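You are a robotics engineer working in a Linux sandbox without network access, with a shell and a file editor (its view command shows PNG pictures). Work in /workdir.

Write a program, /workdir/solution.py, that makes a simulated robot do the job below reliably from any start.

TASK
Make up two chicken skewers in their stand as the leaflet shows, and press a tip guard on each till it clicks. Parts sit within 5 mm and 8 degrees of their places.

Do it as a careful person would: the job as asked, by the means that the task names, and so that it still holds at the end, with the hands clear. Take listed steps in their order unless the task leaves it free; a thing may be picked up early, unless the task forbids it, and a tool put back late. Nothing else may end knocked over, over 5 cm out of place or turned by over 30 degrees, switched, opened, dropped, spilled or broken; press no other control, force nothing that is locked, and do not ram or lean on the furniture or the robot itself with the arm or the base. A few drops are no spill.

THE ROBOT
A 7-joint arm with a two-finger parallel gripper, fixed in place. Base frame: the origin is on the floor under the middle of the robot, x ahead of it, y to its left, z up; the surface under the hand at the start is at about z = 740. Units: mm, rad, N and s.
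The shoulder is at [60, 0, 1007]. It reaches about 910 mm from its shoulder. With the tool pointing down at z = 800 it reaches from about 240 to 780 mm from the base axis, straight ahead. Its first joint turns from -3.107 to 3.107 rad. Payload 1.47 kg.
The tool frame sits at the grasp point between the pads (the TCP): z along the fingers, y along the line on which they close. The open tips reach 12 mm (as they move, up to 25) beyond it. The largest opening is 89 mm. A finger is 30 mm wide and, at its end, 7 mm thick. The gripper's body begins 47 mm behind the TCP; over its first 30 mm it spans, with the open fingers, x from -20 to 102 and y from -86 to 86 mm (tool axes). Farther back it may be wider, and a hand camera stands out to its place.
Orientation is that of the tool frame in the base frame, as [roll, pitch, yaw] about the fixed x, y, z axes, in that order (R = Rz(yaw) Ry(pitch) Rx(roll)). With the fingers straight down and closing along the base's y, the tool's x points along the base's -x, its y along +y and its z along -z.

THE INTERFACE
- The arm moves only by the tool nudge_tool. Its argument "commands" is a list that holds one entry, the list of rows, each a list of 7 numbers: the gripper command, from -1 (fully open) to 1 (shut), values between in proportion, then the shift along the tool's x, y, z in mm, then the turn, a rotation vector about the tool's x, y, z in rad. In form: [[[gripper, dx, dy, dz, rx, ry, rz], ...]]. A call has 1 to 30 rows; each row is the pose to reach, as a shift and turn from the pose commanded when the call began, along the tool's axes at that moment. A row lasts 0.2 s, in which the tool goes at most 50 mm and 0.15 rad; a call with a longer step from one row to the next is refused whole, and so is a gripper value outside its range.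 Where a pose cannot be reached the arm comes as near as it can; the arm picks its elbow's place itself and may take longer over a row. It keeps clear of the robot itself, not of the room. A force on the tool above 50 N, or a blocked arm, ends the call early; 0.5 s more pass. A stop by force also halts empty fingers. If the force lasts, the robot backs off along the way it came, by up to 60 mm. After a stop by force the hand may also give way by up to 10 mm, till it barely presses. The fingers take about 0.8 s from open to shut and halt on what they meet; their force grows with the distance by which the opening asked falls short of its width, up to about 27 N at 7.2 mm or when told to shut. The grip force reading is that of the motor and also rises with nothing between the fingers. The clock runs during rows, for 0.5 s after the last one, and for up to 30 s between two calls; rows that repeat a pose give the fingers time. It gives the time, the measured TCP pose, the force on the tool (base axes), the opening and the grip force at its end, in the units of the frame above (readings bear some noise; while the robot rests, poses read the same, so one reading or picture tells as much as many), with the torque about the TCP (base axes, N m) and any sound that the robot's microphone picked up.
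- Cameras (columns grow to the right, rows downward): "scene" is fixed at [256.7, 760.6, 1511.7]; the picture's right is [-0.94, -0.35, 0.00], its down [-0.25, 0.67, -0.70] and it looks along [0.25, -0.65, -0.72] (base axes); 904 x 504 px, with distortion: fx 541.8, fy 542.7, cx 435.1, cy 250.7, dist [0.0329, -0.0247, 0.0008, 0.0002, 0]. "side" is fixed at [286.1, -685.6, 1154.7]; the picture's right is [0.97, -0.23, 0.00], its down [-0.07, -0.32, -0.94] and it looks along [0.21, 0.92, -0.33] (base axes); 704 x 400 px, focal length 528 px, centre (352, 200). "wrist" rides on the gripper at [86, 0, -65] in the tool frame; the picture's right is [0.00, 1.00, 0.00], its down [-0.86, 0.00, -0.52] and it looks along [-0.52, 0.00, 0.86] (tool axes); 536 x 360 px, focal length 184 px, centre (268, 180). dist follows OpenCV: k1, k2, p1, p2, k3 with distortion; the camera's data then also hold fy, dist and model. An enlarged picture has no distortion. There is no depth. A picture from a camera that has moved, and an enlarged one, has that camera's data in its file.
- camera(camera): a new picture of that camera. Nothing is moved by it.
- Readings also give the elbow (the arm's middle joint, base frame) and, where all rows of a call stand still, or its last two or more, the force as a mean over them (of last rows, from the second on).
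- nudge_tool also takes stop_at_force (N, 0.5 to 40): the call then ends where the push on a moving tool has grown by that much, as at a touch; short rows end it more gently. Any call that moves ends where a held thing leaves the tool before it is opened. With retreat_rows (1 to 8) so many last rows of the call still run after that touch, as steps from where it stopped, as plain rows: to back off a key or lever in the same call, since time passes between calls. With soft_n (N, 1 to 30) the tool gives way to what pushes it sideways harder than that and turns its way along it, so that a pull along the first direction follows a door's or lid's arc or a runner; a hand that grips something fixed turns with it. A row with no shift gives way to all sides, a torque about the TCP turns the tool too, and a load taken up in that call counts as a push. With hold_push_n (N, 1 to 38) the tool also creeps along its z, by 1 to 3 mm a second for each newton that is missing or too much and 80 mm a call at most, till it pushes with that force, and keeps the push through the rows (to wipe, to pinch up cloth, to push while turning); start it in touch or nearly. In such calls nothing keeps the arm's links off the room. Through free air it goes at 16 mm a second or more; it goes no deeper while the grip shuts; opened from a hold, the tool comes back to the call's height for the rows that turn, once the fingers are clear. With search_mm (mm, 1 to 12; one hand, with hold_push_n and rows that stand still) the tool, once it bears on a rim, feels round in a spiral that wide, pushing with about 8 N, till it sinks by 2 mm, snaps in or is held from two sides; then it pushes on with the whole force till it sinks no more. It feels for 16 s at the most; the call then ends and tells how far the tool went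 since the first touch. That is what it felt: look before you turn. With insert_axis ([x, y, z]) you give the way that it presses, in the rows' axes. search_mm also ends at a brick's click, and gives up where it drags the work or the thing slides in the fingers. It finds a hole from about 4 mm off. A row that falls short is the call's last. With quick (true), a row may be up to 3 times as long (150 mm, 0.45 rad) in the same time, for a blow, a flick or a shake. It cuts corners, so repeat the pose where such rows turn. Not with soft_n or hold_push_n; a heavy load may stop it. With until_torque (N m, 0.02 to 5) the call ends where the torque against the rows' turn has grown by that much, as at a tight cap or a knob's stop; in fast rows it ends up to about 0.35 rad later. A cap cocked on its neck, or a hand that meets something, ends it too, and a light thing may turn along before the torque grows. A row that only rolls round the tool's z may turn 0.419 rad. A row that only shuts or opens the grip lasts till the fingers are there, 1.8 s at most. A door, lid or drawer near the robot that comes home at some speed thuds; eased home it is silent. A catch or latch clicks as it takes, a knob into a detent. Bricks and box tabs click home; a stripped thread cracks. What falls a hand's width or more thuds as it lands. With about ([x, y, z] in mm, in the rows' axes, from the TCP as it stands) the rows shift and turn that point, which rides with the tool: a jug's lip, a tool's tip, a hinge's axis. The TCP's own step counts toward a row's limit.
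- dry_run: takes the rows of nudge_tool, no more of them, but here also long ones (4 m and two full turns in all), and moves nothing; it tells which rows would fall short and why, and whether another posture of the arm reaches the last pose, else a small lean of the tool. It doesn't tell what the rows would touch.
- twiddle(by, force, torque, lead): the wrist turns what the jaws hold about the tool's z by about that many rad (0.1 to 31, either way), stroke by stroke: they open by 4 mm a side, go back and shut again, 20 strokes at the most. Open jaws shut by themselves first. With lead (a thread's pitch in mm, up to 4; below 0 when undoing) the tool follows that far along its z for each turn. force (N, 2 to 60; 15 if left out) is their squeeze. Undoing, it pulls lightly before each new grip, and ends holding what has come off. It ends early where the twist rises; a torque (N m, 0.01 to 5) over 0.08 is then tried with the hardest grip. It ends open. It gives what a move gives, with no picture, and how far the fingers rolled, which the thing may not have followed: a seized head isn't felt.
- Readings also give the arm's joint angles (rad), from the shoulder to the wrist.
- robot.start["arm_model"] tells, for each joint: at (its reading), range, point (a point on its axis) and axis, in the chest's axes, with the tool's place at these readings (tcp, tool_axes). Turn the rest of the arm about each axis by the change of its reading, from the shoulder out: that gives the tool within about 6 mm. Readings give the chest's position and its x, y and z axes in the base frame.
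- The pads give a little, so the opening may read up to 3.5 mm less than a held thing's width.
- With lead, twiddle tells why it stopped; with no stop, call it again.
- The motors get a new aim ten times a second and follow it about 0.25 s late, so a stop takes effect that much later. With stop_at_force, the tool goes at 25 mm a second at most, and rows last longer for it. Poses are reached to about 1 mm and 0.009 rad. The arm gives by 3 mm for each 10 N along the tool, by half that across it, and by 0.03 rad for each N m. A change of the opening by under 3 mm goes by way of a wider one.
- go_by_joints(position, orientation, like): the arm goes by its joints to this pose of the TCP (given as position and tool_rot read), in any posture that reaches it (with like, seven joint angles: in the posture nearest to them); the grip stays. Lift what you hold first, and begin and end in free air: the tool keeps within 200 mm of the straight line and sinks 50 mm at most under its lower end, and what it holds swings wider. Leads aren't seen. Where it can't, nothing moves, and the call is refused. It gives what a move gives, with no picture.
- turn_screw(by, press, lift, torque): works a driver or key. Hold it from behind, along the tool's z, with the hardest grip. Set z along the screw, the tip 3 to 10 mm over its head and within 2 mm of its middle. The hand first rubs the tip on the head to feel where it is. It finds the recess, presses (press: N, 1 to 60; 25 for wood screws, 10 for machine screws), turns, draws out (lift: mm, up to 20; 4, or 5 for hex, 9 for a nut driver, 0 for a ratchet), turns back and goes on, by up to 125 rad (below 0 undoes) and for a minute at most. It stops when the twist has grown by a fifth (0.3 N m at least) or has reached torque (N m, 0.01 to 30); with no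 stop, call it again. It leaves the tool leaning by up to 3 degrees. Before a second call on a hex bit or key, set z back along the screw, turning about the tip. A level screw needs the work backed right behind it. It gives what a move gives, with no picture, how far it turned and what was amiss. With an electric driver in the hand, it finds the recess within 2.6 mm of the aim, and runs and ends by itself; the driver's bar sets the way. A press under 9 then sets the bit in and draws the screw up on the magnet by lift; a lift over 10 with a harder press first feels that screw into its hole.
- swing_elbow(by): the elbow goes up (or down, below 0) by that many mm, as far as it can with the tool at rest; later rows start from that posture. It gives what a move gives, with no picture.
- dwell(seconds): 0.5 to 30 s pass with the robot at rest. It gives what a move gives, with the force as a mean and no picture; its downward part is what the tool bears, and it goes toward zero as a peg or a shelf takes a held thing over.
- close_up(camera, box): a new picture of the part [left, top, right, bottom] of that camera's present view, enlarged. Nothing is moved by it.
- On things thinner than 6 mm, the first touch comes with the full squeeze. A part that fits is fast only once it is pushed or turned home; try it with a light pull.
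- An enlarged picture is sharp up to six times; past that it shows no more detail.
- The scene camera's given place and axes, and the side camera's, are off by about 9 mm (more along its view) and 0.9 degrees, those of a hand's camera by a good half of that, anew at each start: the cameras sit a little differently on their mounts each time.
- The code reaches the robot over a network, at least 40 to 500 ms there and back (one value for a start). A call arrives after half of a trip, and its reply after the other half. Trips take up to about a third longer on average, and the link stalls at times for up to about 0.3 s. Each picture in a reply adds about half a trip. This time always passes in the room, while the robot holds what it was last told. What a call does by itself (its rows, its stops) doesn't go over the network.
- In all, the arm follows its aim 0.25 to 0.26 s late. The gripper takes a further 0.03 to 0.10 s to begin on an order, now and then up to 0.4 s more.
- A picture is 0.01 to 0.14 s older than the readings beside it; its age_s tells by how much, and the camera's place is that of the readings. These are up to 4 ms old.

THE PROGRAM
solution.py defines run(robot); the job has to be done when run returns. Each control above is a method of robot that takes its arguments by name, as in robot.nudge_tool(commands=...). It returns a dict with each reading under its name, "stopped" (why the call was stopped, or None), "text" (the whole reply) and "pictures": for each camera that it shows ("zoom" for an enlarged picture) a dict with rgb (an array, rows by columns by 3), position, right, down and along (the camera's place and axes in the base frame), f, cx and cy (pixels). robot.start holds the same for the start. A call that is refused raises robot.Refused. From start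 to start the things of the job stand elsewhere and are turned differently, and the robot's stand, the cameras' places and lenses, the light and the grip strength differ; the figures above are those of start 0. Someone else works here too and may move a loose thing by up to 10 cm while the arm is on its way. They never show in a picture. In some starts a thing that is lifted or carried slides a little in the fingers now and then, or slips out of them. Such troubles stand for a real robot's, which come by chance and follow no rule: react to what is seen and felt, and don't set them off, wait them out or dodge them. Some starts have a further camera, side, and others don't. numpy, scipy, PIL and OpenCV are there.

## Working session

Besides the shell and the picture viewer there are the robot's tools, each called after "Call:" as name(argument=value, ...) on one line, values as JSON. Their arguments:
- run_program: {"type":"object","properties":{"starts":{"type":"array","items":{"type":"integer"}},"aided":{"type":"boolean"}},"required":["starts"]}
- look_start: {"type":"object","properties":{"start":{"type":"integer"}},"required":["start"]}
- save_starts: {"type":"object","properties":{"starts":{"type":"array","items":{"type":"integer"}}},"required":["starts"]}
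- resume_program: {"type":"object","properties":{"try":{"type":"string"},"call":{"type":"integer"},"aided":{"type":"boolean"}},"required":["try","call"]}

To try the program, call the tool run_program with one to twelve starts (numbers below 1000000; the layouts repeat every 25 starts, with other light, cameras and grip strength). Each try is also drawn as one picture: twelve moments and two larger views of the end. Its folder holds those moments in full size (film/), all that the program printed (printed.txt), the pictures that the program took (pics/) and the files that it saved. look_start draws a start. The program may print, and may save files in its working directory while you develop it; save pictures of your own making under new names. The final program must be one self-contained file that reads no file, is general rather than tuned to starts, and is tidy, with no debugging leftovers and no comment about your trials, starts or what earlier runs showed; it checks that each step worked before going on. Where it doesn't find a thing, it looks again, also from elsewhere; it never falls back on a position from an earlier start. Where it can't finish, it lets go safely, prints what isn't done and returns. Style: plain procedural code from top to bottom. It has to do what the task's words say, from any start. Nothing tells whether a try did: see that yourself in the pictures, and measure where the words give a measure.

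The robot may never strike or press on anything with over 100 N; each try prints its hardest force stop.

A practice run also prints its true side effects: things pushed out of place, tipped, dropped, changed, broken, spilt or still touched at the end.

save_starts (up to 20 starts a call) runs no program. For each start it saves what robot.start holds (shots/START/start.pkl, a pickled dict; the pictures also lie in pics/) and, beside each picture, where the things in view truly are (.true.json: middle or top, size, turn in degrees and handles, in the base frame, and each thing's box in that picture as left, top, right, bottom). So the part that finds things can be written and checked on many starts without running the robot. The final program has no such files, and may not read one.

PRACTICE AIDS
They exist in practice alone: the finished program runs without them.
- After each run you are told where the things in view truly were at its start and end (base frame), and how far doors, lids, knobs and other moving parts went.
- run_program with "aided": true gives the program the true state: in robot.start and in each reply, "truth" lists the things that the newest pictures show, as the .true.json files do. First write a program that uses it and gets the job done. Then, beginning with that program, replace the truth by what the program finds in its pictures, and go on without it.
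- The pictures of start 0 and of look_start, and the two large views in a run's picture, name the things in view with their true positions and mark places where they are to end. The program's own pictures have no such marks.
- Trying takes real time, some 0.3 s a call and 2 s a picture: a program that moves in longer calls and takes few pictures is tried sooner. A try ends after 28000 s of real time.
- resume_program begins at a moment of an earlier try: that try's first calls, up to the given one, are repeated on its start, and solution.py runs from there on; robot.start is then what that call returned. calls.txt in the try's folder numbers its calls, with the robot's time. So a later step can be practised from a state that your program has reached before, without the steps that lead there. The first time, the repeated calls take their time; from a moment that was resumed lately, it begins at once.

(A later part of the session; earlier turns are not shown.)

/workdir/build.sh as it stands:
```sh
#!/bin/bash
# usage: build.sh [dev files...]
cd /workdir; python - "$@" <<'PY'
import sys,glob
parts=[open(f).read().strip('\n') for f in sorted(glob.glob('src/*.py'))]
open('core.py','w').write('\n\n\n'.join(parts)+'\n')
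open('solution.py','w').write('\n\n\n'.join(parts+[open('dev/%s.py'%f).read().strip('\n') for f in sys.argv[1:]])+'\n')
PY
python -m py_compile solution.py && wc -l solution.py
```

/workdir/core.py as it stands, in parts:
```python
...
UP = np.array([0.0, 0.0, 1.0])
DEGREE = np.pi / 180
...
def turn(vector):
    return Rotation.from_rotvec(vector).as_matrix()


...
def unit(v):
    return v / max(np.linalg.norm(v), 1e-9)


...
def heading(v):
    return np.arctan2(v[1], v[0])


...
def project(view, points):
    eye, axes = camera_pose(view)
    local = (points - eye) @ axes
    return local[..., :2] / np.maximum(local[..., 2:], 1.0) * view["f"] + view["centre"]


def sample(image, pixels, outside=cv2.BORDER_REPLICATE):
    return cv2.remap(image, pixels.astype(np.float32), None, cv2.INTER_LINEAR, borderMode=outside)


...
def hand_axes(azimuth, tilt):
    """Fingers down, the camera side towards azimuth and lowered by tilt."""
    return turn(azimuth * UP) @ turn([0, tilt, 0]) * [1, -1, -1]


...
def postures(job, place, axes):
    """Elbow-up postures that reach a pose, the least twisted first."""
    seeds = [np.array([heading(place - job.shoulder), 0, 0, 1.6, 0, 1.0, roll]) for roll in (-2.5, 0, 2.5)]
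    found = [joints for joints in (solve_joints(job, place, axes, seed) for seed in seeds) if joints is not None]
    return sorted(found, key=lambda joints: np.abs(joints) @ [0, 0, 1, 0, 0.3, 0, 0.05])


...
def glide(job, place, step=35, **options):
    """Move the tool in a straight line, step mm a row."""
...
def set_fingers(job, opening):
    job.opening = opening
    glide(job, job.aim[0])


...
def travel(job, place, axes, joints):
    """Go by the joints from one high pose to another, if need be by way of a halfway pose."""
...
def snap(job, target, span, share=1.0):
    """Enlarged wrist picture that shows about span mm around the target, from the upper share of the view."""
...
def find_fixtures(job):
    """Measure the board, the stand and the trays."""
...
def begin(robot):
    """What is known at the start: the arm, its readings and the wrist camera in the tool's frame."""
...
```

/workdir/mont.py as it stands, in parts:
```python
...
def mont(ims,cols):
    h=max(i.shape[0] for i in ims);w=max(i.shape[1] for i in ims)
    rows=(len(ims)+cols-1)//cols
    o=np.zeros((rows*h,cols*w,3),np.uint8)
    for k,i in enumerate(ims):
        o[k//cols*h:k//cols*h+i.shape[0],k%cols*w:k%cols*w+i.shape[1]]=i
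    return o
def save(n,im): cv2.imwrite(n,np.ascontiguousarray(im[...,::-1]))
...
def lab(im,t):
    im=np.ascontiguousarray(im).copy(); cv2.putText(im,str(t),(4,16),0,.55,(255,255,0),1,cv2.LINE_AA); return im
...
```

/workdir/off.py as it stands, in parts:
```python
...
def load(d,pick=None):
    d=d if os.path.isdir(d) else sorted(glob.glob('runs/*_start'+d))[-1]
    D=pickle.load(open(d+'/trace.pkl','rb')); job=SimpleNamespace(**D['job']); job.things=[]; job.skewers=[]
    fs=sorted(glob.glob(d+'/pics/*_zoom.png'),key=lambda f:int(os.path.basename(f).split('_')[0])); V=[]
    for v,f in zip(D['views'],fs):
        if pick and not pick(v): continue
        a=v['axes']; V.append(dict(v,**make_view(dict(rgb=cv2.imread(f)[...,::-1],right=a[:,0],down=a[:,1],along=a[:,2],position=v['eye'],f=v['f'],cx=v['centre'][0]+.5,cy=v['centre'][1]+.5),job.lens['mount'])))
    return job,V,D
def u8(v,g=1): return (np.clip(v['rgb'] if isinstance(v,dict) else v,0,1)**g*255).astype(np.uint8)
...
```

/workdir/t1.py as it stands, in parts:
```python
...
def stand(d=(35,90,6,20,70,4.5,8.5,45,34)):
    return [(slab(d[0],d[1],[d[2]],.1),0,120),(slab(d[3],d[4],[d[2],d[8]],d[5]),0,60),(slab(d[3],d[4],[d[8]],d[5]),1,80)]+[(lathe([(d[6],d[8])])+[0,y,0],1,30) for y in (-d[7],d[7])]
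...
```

View /workdir/v/a.png

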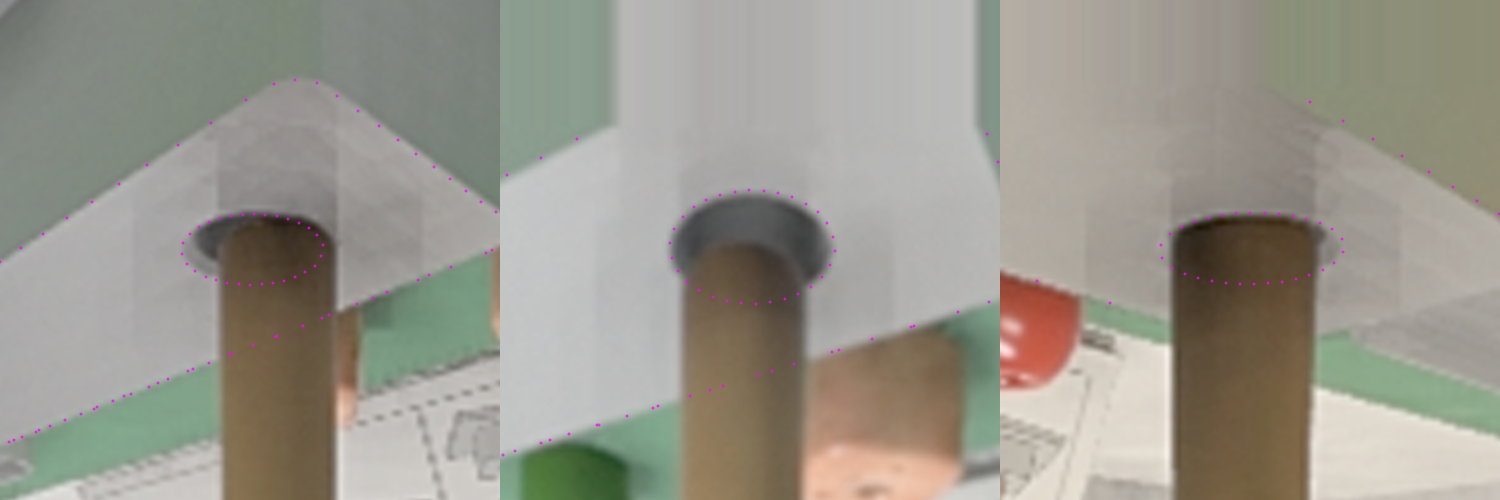

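```bash
cd /workdir && grep -B6 -A6 "out of reach" runs/013_start101/trace.txt | cut -c1-700; grep -h -o "{'[^}]*}" runs/01[123]*/trace.txt | sed 's/[-0-9.]\+/N/g' | sort | uniq -c | sort -rn | cut -c1-400
```

```text
  #387 t629 mount/pick_up/glide [62.1, 767.9, 790.1] F [-0.4, 0.0, 0.3] gap 42.9  
  #388 t631 pick_up/set_fingers/glide [61.5, 767.2, 790.0] F [0.2, -0.2, 1.3] gap 28.7  {'mean force': [-0.05, -0.06, 0.32]}
   view 141 pick_up TRUTH chicken d[-0.8  0.1  0.3] yaw-51 tilt0
  #390 t633 pick_up/withdraw/glide [61.5, 767.1, 843.3] F [-0.1, 1.0, 0.9] gap 28.7  
  #391 t635 pick_up/withdraw/glide [61.0, 695.9, 1045.8] F [0.8, -0.6, 0.7] gap 28.7  
  #392 t639 come_above/travel/swing [219.6, 507.2, 1049.9] F [-0.1, 0.4, 0.4] gap 28.7  
  #393 t640 deliver/come_above/glide [236.1, 561.9, 1015.9] F [-0.5, 0.0, -0.6] gap 28.7  {'out of reach, approached as far as the arm can': 'row 3 (row 3: the arm is stretched; short by 16.0 mm and 0.0 rad)'}
   view 142 deliver TRUTH chicken d[-0.6 -1.6 -0.6] yaw65 tilt0
  #395 t642 mount/deliver/glide [238.9, 568.7, 995.7] F [0.7, 0.3, -0.3] gap 28.7  {'out of reach, approached as far as the arm can': 'row 4 (row 4: the arm is stretched; short by 8.0 mm and 0.0 rad)'}
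  #396 t643 mount/deliver/glide [238.9, 570.8, 985.2] F [0.7, 0.4, -0.3] gap 28.7 stopped in row 5: the force on the tool changed by as much as was asked; the commanded pos 
   view 143 deliver TRUTH chicken d[-0.3 -0.4  0.1] yaw65 tilt0
cpu 58.799887860000005
    259 {'mean force': [N, N, N]}
      9 {'heard': 'snap'}
      2 {'position': array([ N, N, N  ]), 'like': array([N, N,  N  ,  N, N  ,  N,  N  ]), 'orientation': array([N, N, N])}
      2 {'position': array([ N, N, N  ]), 'like': array([N, N,  N  ,  N, N  ,  N,  N  ]), 'orientation': array([ N, N, N])}
      2 {'position': array([ N, N, N  ]), 'like': array([N, N,  N  ,  N ,  N  ,  N,  N  ]), 'orientation': array([ N, N, N])}
      2 {'position': array([ N, N, N  ]), 'like': array([N, N ,  N  ,  N, N  ,  N,  N  ]), 'orientation': array([ N, N, N])}
      2 {'position': array([ N,  N, N  ]), 'like': array([ N, N,  N,  N ,  N, N,  N]), 'orientation': array([N,  N, N])}
      2 {'position': array([ N , N, N  ]), 'like': array([N, N,  N  ,  N, N  ,  N,  N  ]), 'orientation': array([N, N, N])}
      2 {'position': array([ N , N, N  ]), 'like': array([N, N,  N  ,  N, N  ,  N,  N  ]), 'orientation': array([ N, N, N])}
      2 {'out of reach, approached as far as the arm can': 'row N (row N: the arm is stretched; short by N mm and N rad)'}
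      1 {'position': array([ N, N, N  ]), 'like': array([N,  N,  N,  N,  N,  N,  N]), 'orientation': array([N,  N, N])}
      1 {'position': array([ N, N, N  ]), 'like': array([N ,  N, N,  N, N,  N, N]), 'orientation': array([N, N, N])}
      1 {'position': array([ N,  N, N  ]), 'like': array([ N, N, N,  N,  N,  N,  N  ]), 'orientation': array([N,  N, N])}
      1 {'position': array([ N,  N, N  ]), 'like': array([ N, N,  N,  N, N,  N, N]), 'orientation': array([N,  N, N])}
      1 {'position': array([ N,  N, N  ]), 'like': array([ N,  N ,  N,  N, N,  N , N ]), 'orientation': array([N, N, N])}
      1 {'position': array([ N,  N , N  ]), 'like': array([ N,  N,  N,  N, N,  N, N]), 'orientation': array([N,  N, N])}
```

Call:
resume_program(try="013_start114", call=72)

```text
start 114: the program ran to its end; ended at 132 s after 11 calls; force stops 0; side effects: skewer is still touched; picture: runs/015_start114/film.png
truly, at the start (base frame, mm): steel skewer middle [474.0, 291.0, 771.0], turned -45.0 degrees; chicken cube middle [166.0, 600.0, 766.0], turned -142.0 degrees; green pepper ring middle [291.0, 339.0, 763.0], turned -165.0 degrees; chicken cube middle [288.0, 428.0, 766.0], turned 39.0 degrees; cherry tomato middle [277.0, 656.0, 766.0], turned -172.0 degrees; chicken cube middle [-11.0, 610.0, 766.0], turned -143.0 degrees; steel skewer middle [517.0, 248.0, 771.0], turned -45.0 degrees; chicken cube middle [72.0, 557.0, 766.0], turned -49.0 degrees; green pepper ring middle [289.0, 258.0, 749.0], turned -66.0 degrees; chicken cube middle [151.0, 528.0, 766.0], turned 86.0 degrees; cherry tomato middle [562.0, 212.0, 766.0], turned 11.0 degrees; chicken cube middle [311.0, 611.0, 766.0], turned 48.0 degrees; tip guard middle [512.0, 127.0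, 749.0], turned -86.0 degrees; tip guard middle [368.0, 565.0, 763.0], turned -25.0 degrees; skewer stand middle [269.0, 537.0, 771.0], turned -45.0 degrees; long green board middle [255.0, 523.0, 756.0], turned -45.0 degrees
truly, at the end (base frame, mm): steel skewer middle [237.0, 570.0, 857.0], turned -2.0 degrees; chicken cube middle [166.0, 600.0, 766.0], turned -142.0 degrees; green pepper ring middle [291.0, 339.0, 763.0], turned -165.0 degrees; chicken cube middle [288.0, 428.0, 766.0], turned 39.0 degrees; cherry tomato middle [277.0, 656.0, 766.0], turned -172.0 degrees; chicken cube middle [-11.0, 610.0, 766.0], turned -143.0 degrees; steel skewer middle [517.0, 248.0, 771.0], turned -45.0 degrees; chicken cube middle [72.0, 557.0, 766.0], turned -49.0 degrees; green pepper ring middle [289.0, 258.0, 749.0], turned -66.0 degrees; chicken cube middle [151.0, 528.0, 766.0], turned 86.0 degrees; cherry tomato middle [562.0, 212.0, 766.0], turned 11.0 degrees; chicken cube middle [311.0, 611.0, 766.0], turned 48.0 degrees; tip guard middle [512.0, 127.0, 749.0], turned -86.0 degrees; tip guard middle [368.0, 565.0, 763.0], turned -25.0 degrees; skewer stand middle [269.0, 537.0, 771.0], turned -45.0 degrees; long green board middle [255.0, 523.0, 756.0], turned -45.0 degrees
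1 [-0.2 -1.1 -3.7] end [-0.15 -0.99 -3.7 ] [0.4, 0.3, -0.1] [-0.01, 0.03, 0.0] 
2 [ 0.3 -1.  -4.8] end [ 0.03 -0.89 -4.8 ] [-0.9, 0.7, -1.5] [0.03, 0.1, 0.02] 
3 [ 0.3 -0.7 -6.3] end [ 0.14 -0.59 -6.3 ] [-1.1, 0.2, -0.5] [-0.02, 0.05, 0.01] 
4 [ 0.2 -0.7 -6.3] end [ 0.09 -0.59 -6.3 ] [-0.1, 0.6, -0.8] [0.03, 0.07, 0.01] 
5 [ 0.1 -0.3 -8.6] end [ 0.03 -0.41 -8.6 ] [0.2, 0.2, 0.3] [-0.03, 0.0, 0.0] 
6 [ 0.8 -0.6 -9.8] end [ 0.41 -0.6  -9.8 ] [-1.3, 0.5, -1.4] [-0.01, 0.11, 0.05] 
7 [ 0.7 -0.6 -9.6] end [ 0.42 -0.6  -9.6 ] [0.0, -0.2, -0.5] [-0.06, 0.09, -0.01] 
8 [  0.4  -0.8 -11.7] end [  0.24  -0.91 -11.7 ] [0.0, -0.6, -0.9] [0.01, 0.08, 0.02] 
9 [  0.5  -0.7 -12.6] end [  0.27  -0.59 -12.6 ] [-1.1, 0.3, 0.0] [-0.03, 0.09, 0.02] 
10 [  0.3  -0.5 -21.9] end [  0.16  -0.5  -21.9 ] [-0.9, -0.5, 0.1] [-0.02, 0.02, 0.02] 
11 [  0.2  -0.1 -25. ] end [  0.06   0.23 -25.  ] [-2.0, -3.4, 8.1] [-0.19, 0.13, 0.0]
```

```bash
cd /workdir && tail -4 runs/013_start114/calls.txt; tail -4 runs/013_start103/calls.txt
```

```text
70 114.6 s close_up
71 116.2 s nudge_tool
72 117.7 s nudge_tool
73 118.0 s close_up
71 101.5 s close_up
72 102.9 s nudge_tool
73 104.3 s nudge_tool
74 104.4 s close_up
```

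```bash
cd /workdir && for d in runs/012* runs/013_start1{07,16,18,23}; do grep -h -B2 -A3 "snap'" $d/trace.txt | cut -c1-130,180-260 | sed 's/stopped in row/STOP/; s/the force on the tool.*asked//'; echo; done
```

```text
  #437 t689 mount/deliver/glide [570.1, 234.6, 985.3] F [0.8, -0.1, -0.3] gap 14.9  
  #438 t691 mount/deliver/glide [570.3, 234.9, 969.2] F [0.4, -1.0, 1.4] gap 14.9  
  #439 t693 mount/deliver/glide [570.5, 235.2, 968.2] F [-0.4, -0.3, 8.7] gap 14.9  {'heard': 'snap'}
   view 155 deliver TRUTH guard d[0.4 0.2 0.6] yaw-173 tilt0
  #441 t694 deliver/set_fingers/glide [570.1, 235.1, 968.3] F [-0.1, -0.7, 0.7] gap 28.5  {'mean force': [-0.14, -0.27, 0.17]}
  #442 t696 deliver/withdraw/glide [569.6, 234.8, 999.6] F [-0.7, 0.1, 0.1] gap 28.5  
--
   view 164 deliver TRUTH guard d[0.2 1.  0.5] yaw28 tilt0
  #468 t732 mount/deliver/glide [570.7, 143.3, 984.7] F [0.0, 0.1, 0.2] gap 14.9  
  #469 t734 mount/deliver/glide [569.4, 144.2, 969.1] F [-0.6, -0.2, 0.7] gap 14.9  {'heard': 'snap'}
  #470 t736 mount/deliver/glide [570.9, 144.6, 968.4] F [-0.3, 0.1, 9.3] gap 14.9  
   view 165 deliver TRUTH guard d[0.  1.3 0.7] yaw28 tilt0
  #472 t738 deliver/set_fingers/glide [570.7, 144.6, 968.5] F [-0.1, -0.5, 0.1] gap 29.8  {'mean force': [-0.26, 0.07, -0.18]}

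  #527 t770 mount/deliver/glide [301.4, 504.1, 986.0] F [0.8, -0.2, 0.1] gap 14.9  
  #528 t772 mount/deliver/glide [301.2, 504.9, 969.9] F [-0.1, 0.1, -1.0] gap 14.9  
  #529 t774 mount/deliver/glide [301.9, 505.6, 968.1] F [-0.2, -0.6, 7.3] gap 14.9  {'heard': 'snap'}
   view 191 deliver TRUTH guard d[-1.1  0.3 -0.5] yaw30 tilt1
  #531 t775 deliver/set_fingers/glide [301.8, 505.3, 968.2] F [-0.3, 0.3, 0.2] gap 29.0  {'mean force': [0.14, 0.04, 0.16]}
  #532 t777 deliver/withdraw/glide [301.1, 504.9, 1001.9] F [0.3, -0.7, -0.3] gap 29.0  

  #495 t719 mount/deliver/glide [469.5, 135.9, 986.1] F [0.3, -0.2, -0.5] gap 14.8  
  #496 t721 mount/deliver/glide [468.8, 135.9, 970.2] F [0.4, 0.2, 1.8] gap 14.8  
  #497 t723 mount/deliver/glide [470.9, 136.6, 969.1] F [0.1, -0.7, 9.6] gap 14.8  {'heard': 'snap'}
   view 179 deliver TRUTH guard d[ 0.   0.5 -0.1] yaw131 tilt0
  #499 t724 deliver/set_fingers/glide [470.6, 136.5, 969.2] F [-0.1, -0.2, 0.3] gap 28.5  {'mean force': [-0.22, -0.09, 0.21]}
  #500 t726 deliver/withdraw/glide [468.2, 134.2, 999.3] F [-0.8, -0.3, 0.5] gap 28.5  
--
  #526 t767 mount/deliver/glide [473.3, 39.0, 986.1] F [0.5, 0.7, 0.4] gap 14.2  
  #527 t769 mount/deliver/glide [473.4, 38.1, 970.3] F [-0.5, 0.3, 1.5] gap 14.2  
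  #528 t770 mount/deliver/glide [474.4, 39.9, 969.4] F [-0.7, -1.1, 10.1] gap 14.2  {'heard': 'snap'}
   view 189 deliver TRUTH guard d[ 0.2 -0.3 -0.1] yaw44 tilt0
  #530 t772 deliver/set_fingers/glide [474.3, 39.6, 969.5] F [-1.1, 0.3, 0.0] gap 28.7  {'mean force': [-0.07, -0.16, -0.1]}
  #531 t774 deliver/withdraw/glide [472.2, 38.6, 999.2] F [0.1, 0.0, -0.7] gap 28.7  

  #533 t850 mount/deliver/glide [675.4, -201.3, 984.8] F [-0.3, 0.8, 0.3] gap 15.0  
  #534 t851 mount/deliver/glide [676.6, -202.0, 969.0] F [-0.5, 0.3, 1.1] gap 15.0  
  #535 t853 mount/deliver/glide [676.7, -202.3, 968.0] F [-0.5, -1.0, 8.2] gap 15.0  {'heard': 'snap'}
   view 195 deliver TRUTH guard d[0.2 0.1 0.4] yaw64 tilt1
  #537 t855 deliver/set_fingers/glide [677.2, -202.4, 968.1] F [-0.3, -0.5, -0.7] gap 29.3  {'mean force': [0.14, -0.12, -0.08]}
  #538 t856 deliver/withdraw/glide [676.2, -202.4, 1000.0] F [0.1, 0.3, 0.0] gap 29.3  
--
   view 204 deliver TRUTH guard d[ 0.  -0.2 -0.2] yaw172 tilt0
  #565 t898 mount/deliver/glide [612.9, -264.8, 987.2] F [1.1, 0.0, 0.4] gap 14.8  
  #566 t900 mount/deliver/glide [612.4, -264.7, 969.8] F [-0.4, -0.1, 0.2] gap 14.8  {'heard': 'snap'}
  #567 t902 mount/deliver/glide [612.6, -264.9, 969.6] F [-0.7, -0.6, 9.8] gap 14.8  
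   view 205 deliver TRUTH guard d[ 0.3 -0.1  0. ] yaw172 tilt0
  #569 t904 deliver/set_fingers/glide [612.4, -264.7, 969.7] F [0.7, -0.1, -0.7] gap 28.9  {'mean force': [-0.14, -0.07, -0.12]}

   view 160 deliver TRUTH guard d[-1.2 -0.  -0.6] yaw58 tilt0
  #456 t773 mount/deliver/glide [420.7, 285.8, 985.6] F [-0.2, 0.0, 1.1] gap 14.7  
  #457 t774 mount/deliver/glide [420.5, 285.3, 968.7] F [0.0, -0.1, 0.5] gap 14.7  {'heard': 'snap'}
  #458 t776 mount/deliver/glide [421.3, 286.3, 968.4] F [0.1, 0.3, 7.5] gap 14.7  
   view 161 deliver TRUTH guard d[-0.5 -0.2  0.6] yaw58 tilt0
  #460 t778 deliver/set_fingers/glide [421.1, 286.2, 968.5] F [-0.9, 0.4, -0.1] gap 29.2  {'mean force': [-0.19, -0.01, 0.0]}
--
  #487 t821 mount/deliver/glide [420.1, 196.0, 984.3] F [0.8, 0.2, -0.1] gap 14.9  
  #488 t823 mount/deliver/glide [421.3, 196.6, 969.3] F [0.3, -0.1, 1.0] gap 14.9  
  #489 t825 mount/deliver/glide [422.1, 196.7, 968.3] F [-0.9, -1.8, 9.6] gap 14.9  {'heard': 'snap'}
   view 171 deliver TRUTH guard d[-0.2  0.6  0.9] yaw24 tilt0
  #491 t827 deliver/set_fingers/glide [421.8, 196.7, 968.4] F [-0.3, 0.5, 0.6] gap 29.6  {'mean force': [-0.31, 0.16, 0.16]}
  #492 t829 deliver/withdraw/glide [420.0, 196.4, 998.5] F [0.0, 0.7, 0.3] gap 29.6  
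```

```bash
cd /workdir && cat > t15.py <<'E'
from off import *
ims=[]
for d in ['runs/013_start118','runs/013_start123']:
    job,V,D=load(d,lambda v:v['stack'][:3]==['look','look_round','make_skewers'])
    for v in V[0:2]+V[6:8]+V[16:18]+V[-2:]:
        ims.append(lab(cv2.resize(u8(v,0.8),None,fx=.75,fy=.75,interpolation=cv2.INTER_AREA),'%s %d'%(d[-3:],v['n'])))
save('v/a.png',mont(ims,4))
E
python t15.py
```

```text
(no output)
```

View /workdir/v/a.png

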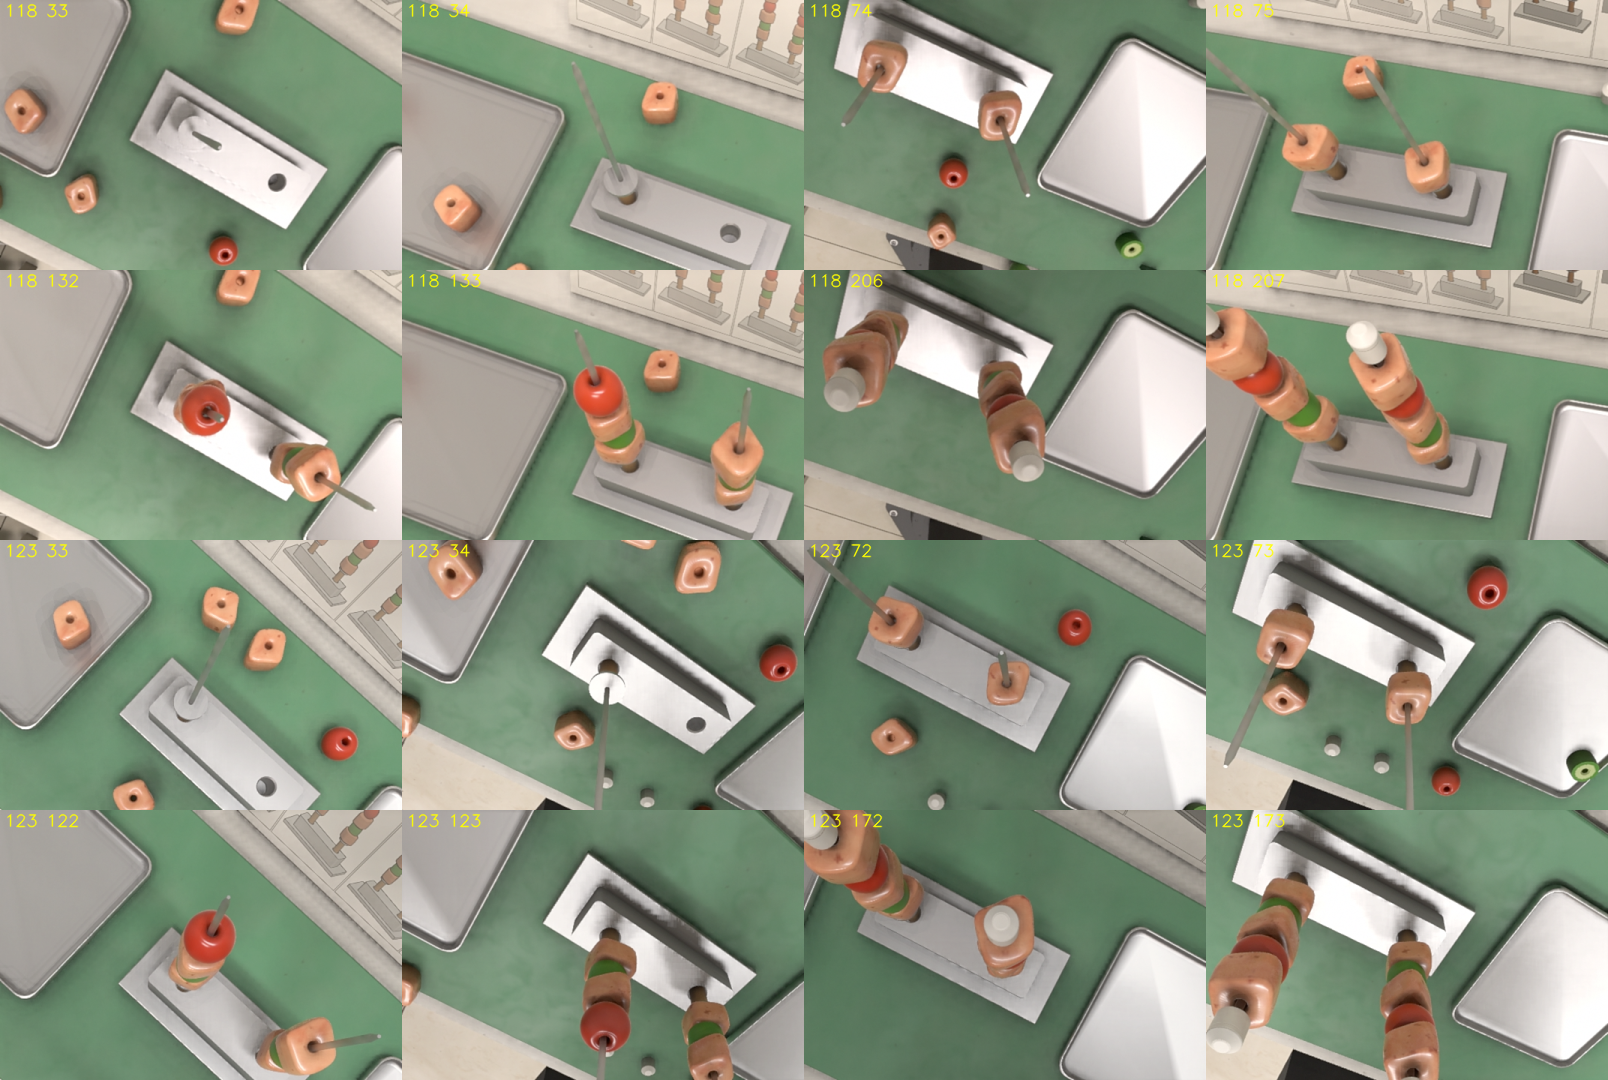

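```bash
cd /workdir && cat > dev/leaf.py <<'E'
def run(robot):
    job = begin(robot)
    find_fixtures(job)
    p,B=job.board
    for y in (-140,-70,0,70,140):
        hand=hand_axes(heading(B[:,0])+np.pi, 25*DEGREE)
        eye=p+B@[10,y,290]
        place=eye-hand@job.lens['eye']
        j=postures(job,place,hand)
        if j and travel(job,place,hand,j[0]):
            for z in (50,110,170):
                snap(job,p+B@[187+(z+14)/1.43,y,z],75)
            snap(job,p+B@[187+(124)/1.43,y,110],300)
    set_fingers(job,0)
    for tgt,z in ((job.stand[0]+B@[-50,0,0],45),):
        hand=hand_axes(heading(B[:,0])+np.pi, 0)
        travel(job,tgt+280*UP,hand,postures(job,tgt+280*UP,hand)[0])
        glide(job,tgt+z*UP,20)
        glide(job,tgt+z*UP+B@[28,0,0],2,stop_at_force=25,)
        print(job.place-tgt,job.reading['wrist_force'],job.reading['stopped'])
        glide(job,tgt+z*UP,20);glide(job,tgt+280*UP,20)
E
./build.sh trace leaf full
```

```text
1049 solution.py
```

Call:
run_program(starts=[0], aided=true)

```text
start 0: the program ran to its end; ended at 39 s after 22 calls; force stops 0; side effects: none; picture: runs/016_start0/film.png
truly, at the start (base frame, mm): steel skewer middle [541.0, -130.0, 771.0], turned -90.0 degrees; chicken cube middle [564.0, 347.0, 770.0], turned -4.0 degrees; green pepper ring middle [670.0, 3.0, 763.0], turned 124.0 degrees; chicken cube middle [424.0, 258.0, 766.0], turned 75.0 degrees; cherry tomato middle [504.0, 162.0, 766.0], turned 161.0 degrees; chicken cube middle [438.0, 361.0, 766.0], turned -101.0 degrees; steel skewer middle [541.0, -190.0, 771.0], turned -90.0 degrees; chicken cube middle [474.0, 264.0, 766.0], turned -25.0 degrees; green pepper ring middle [682.0, 246.0, 763.0], turned 70.0 degrees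; chicken cube middle [433.0, 463.0, 766.0], turned 85.0 degrees; cherry tomato middle [437.0, 97.0, 766.0], turned 51.0 degrees; chicken cube middle [410.0, 408.0, 766.0], turned 85.0 degrees; tip guard middle [407.0, 10.0, 763.0], turned -17.0 degrees; tip guard middle [447.0, 30.0, 763.0], turned -78.0 degrees; steel vegetable tray middle [580.0, -10.0, 760.0], turned -90.0 degrees; skewer stand middle [570.0, 190.0, 771.0], turned -90.0 degrees
truly, at the end (base frame, mm): steel skewer middle [541.0, -130.0, 771.0], turned -90.0 degrees; chicken cube middle [564.0, 347.0, 770.0], turned -4.0 degrees; green pepper ring middle [670.0, 3.0, 763.0], turned 124.0 degrees; chicken cube middle [424.0, 258.0, 766.0], turned 75.0 degrees; cherry tomato middle [504.0, 162.0, 766.0], turned 161.0 degrees; chicken cube middle [438.0, 361.0, 766.0], turned -101.0 degrees; steel skewer middle [541.0, -190.0, 771.0], turned -90.0 degrees; chicken cube middle [474.0, 264.0, 766.0], turned -25.0 degrees; green pepper ring middle [682.0, 246.0, 763.0], turned 70.0 degrees; chicken cube middle [433.0, 463.0, 766.0], turned 85.0 degrees; cherry tomato middle [437.0, 97.0, 766.0], turned 51.0 degrees; chicken cube middle [410.0, 408.0, 766.0], turned 85.0 degrees; tip guard middle [407.0, 10.0, 763.0], turned -17.0 degrees; tip guard middle [447.0, 30.0, 763.0], turned -78.0 degrees; steel vegetable tray middle [580.0, -10.0, 760.0], turned -90.0 degrees; chicken skewers leaflet middle [833.0, 191.0, 873.0], turned -91.0 degrees
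turn r
                 ~~~~~^^^^^^^^^^
  File "solution.py", line 1032, in _snapped
    if 'look' not in st and 'measure_stand' not in st: log('   view',r['n'],st[0],_near(target))
                                                                            ~~^^^
IndexError: list index out of range
```

```bash
cd /workdir && sed -i "s/log('   view',r\['n'\],st\[0\],/log('   view',r['n'],st[:1],/" dev/full.py && ./build.sh trace leaf full
```

```text
1049 solution.py
```

Call:
run_program(starts=[0], aided=true)

```text
start 0: the program ran to its end; ended at 66 s after 51 calls; force stops 0; side effects: none; picture: runs/017_start0/film.png
truly, at the start (base frame, mm): steel skewer middle [541.0, -130.0, 771.0], turned -90.0 degrees; chicken cube middle [564.0, 347.0, 770.0], turned -4.0 degrees; green pepper ring middle [670.0, 3.0, 763.0], turned 124.0 degrees; chicken cube middle [424.0, 258.0, 766.0], turned 75.0 degrees; cherry tomato middle [504.0, 162.0, 766.0], turned 161.0 degrees; chicken cube middle [438.0, 361.0, 766.0], turned -101.0 degrees; steel skewer middle [541.0, -190.0, 771.0], turned -90.0 degrees; chicken cube middle [474.0, 264.0, 766.0], turned -25.0 degrees; green pepper ring middle [682.0, 246.0, 763.0], turned 70.0 degrees; chicken cube middle [433.0, 463.0, 766.0], turned 85.0 degrees; cherry tomato middle [437.0, 97.0, 766.0], turned 51.0 degrees; chicken cube middle [410.0, 408.0, 766.0], turned 85.0 degrees; tip guard middle [407.0, 10.0, 763.0], turned -17.0 degrees; tip guard middle [447.0, 30.0, 763.0], turned -78.0 degrees; steel vegetable tray middle [580.0, -10.0, 760.0], turned -90.0 degrees; skewer stand middle [570.0, 190.0, 771.0], turned -90.0 degrees
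truly, at the end (base frame, mm): steel skewer middle [541.0, -130.0, 771.0], turned -90.0 degrees; chicken cube middle [564.0, 347.0, 770.0], turned -4.0 degrees; green pepper ring middle [670.0, 3.0, 763.0], turned 124.0 degrees; chicken cube middle [424.0, 258.0, 766.0], turned 75.0 degrees; cherry tomato middle [504.0, 162.0, 766.0], turned 161.0 degrees; chicken cube middle [438.0, 361.0, 766.0], turned -101.0 degrees; steel skewer middle [541.0, -190.0, 771.0], turned -90.0 degrees; chicken cube middle [474.0, 264.0, 766.0], turned -25.0 degrees; green pepper ring middle [682.0, 246.0, 763.0], turned 70.0 degrees; chicken cube middle [433.0, 463.0, 766.0], turned 85.0 degrees; cherry tomato middle [437.0, 97.0, 766.0], turned 51.0 degrees; chicken cube middle [410.0, 408.0, 766.0], turned 85.0 degrees; tip guard middle [407.0, 10.0, 763.0], turned -17.0 degrees; tip guard middle [447.0, 30.0, 763.0], turned -78.0 degrees; skewer stand middle [579.0, 191.0, 771.0], turned -90.0 degrees; long green board middle [550.0, 190.0, 756.0], turned -90.0 degrees
[25.44  0.23 43.93] [-5.0, 0.1, 1.7] None
```

```bash
cd /workdir && cat > t16.py <<'E'
from off import *
job,V,D=load('runs/017_start0',lambda v:not v['stack'])
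p,B=job.board
print(len(V),[round(v['f']) for v in V])
ims=[lab(u8(v)[::-1,::-1],v['n']) for v in V]
save('v/a.png',mont([ims[c*4+r] for r in (2,1,0) for c in range(len(V)//4-1,-1,-1)][:15],len(V)//4))
E
python t16.py; for s in 107 123 116 118 101; do echo $s; grep -n "NEWPLACE" runs/013_start$s/trace.txt | awk -F, '$4+0<800' | head -5; done
```

```text
20 [1103, 1103, 1103, 383, 1103, 1103, 1102, 383, 1103, 1103, 1103, 383, 1103, 1103, 1102, 383, 1102, 1103, 1102, 384]
107
32:NEWPLACE ('steel skewer', 207.0, 546.0, 784.0) -146.0 76
33:NEWPLACE ('tip guard', 285.0, 453.0, 763.0) 142.0 0
213:NEWPLACE ('cherry tomato', 429.0, 411.0, 770.0) 155.0 0
123
67:NEWPLACE ('chicken cube', 511.0, 219.0, 766.0) -150.0 0
116
118
296:NEWPLACE ('chicken cube', 334.0, -471.0, 766.0) 163.0 0
101
```

View /workdir/v/a.png

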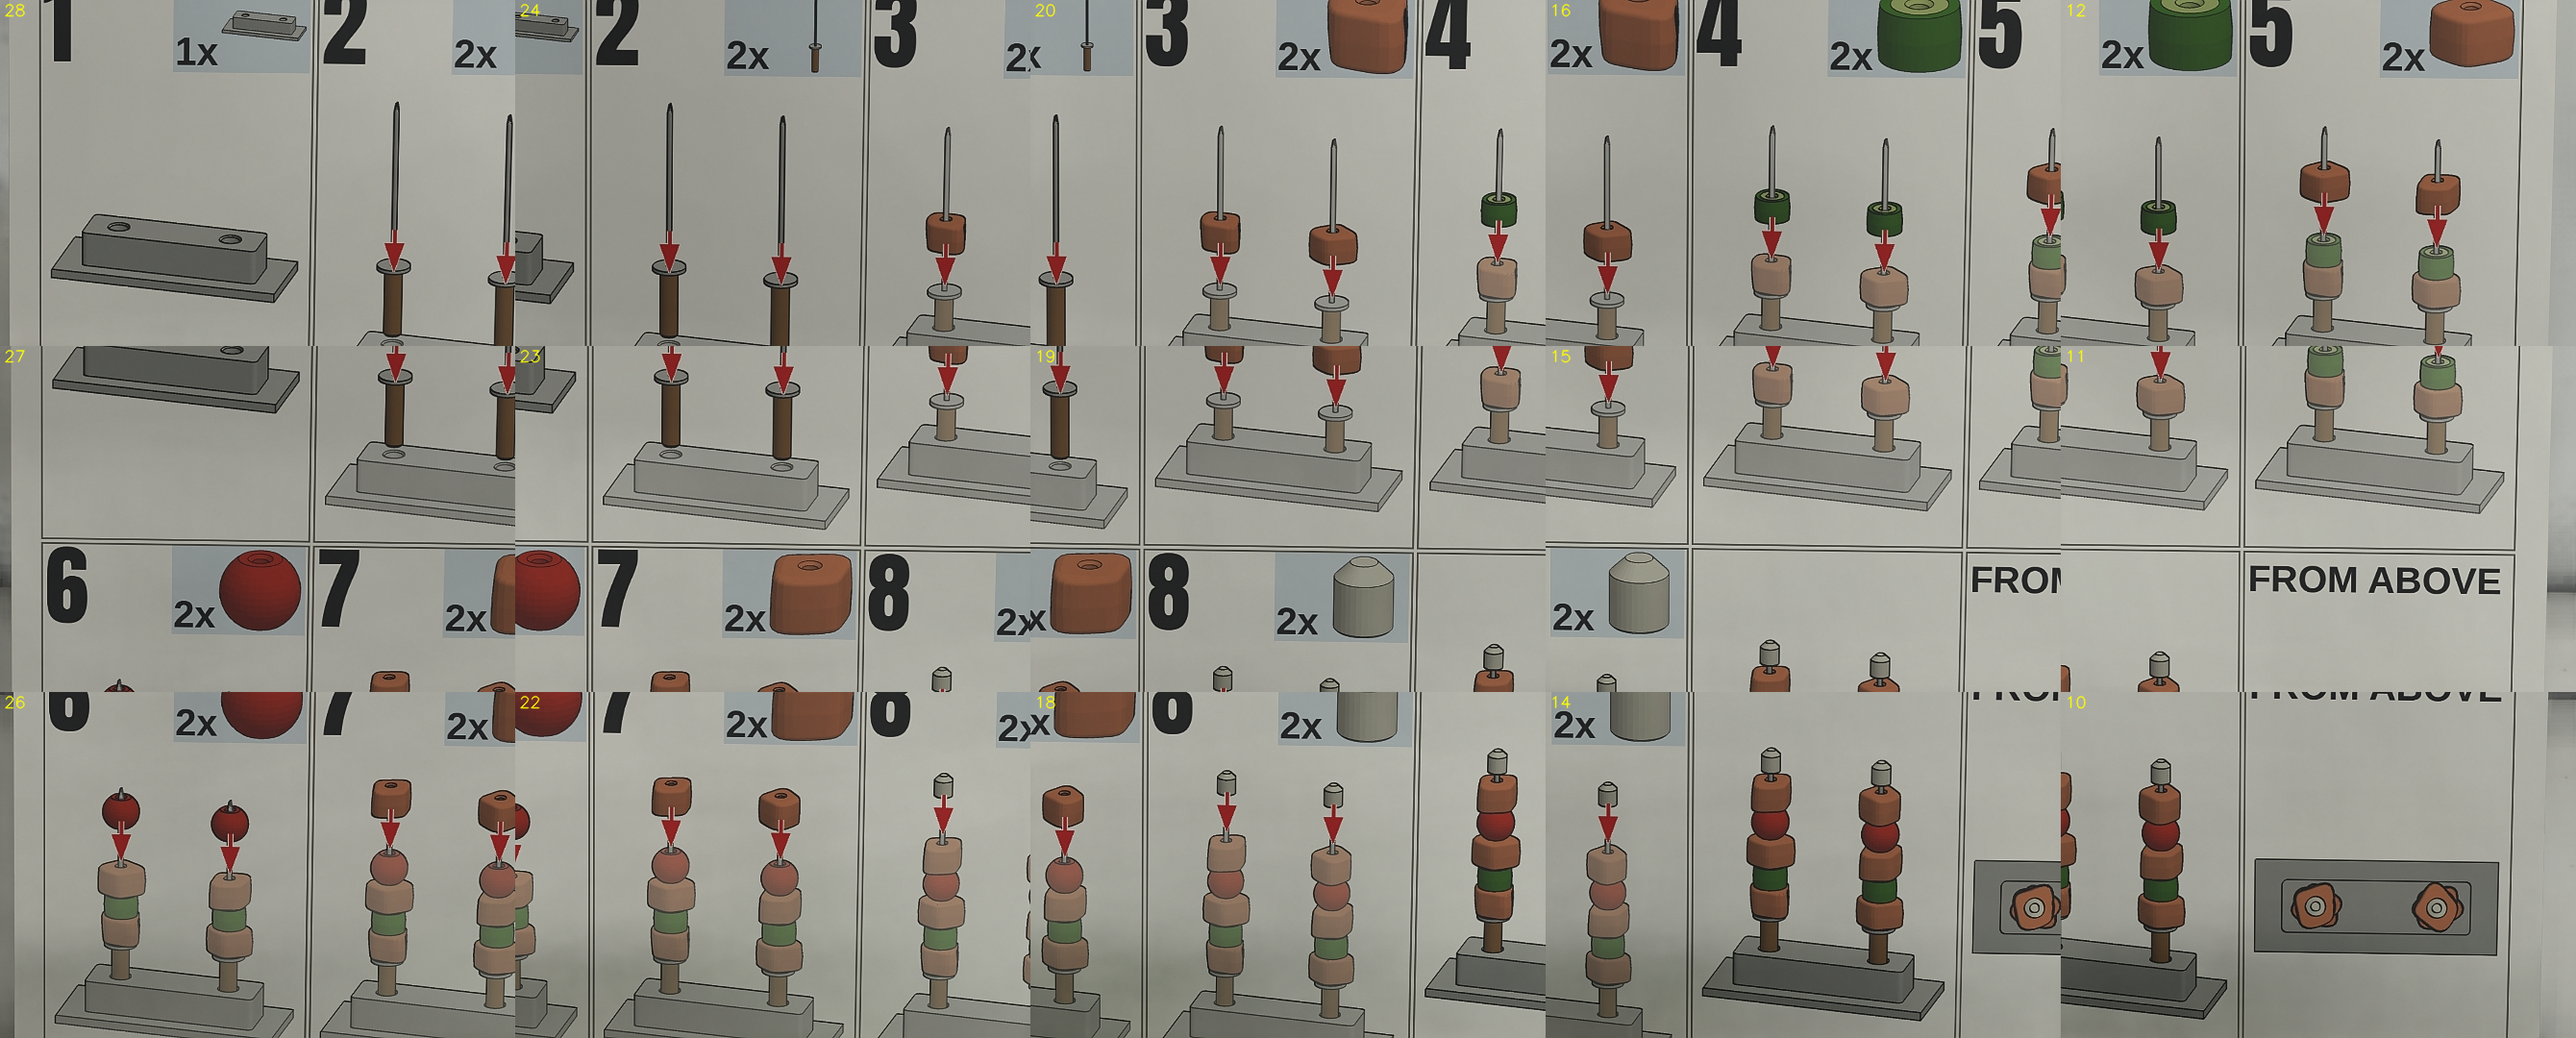

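```bash
cd /workdir && cat > t17.py <<'E'
from off import *
job,V,D=load('runs/017_start0',lambda v:not v['stack'])
p,B=job.board; B=turn(-1*DEGREE*UP)@B
V={v['n']:v for v in V}
up=B@unit(np.array([1,0,1.43])); right=-B[:,1]
def rect(v,k=8):
    x,y=np.meshgrid(np.arange(-62,62,1/k),np.arange(42,-42,-1/k))
    return u8(sample(v['rgb'],project(v,v['target']+x[...,None]*right+y[...,None]*up)))
R={n:rect(v) for n,v in V.items()}
pickle.dump(R,open('v/leaf.pkl','wb'))
a=R[14]; b=cv2.resize(R[10][280:540,330:900],None,fx=2.5,fy=2.5,interpolation=cv2.INTER_CUBIC)
save('v/a.png',mont([a,b],1))
E
python t17.py
```

```text
(no output)
```

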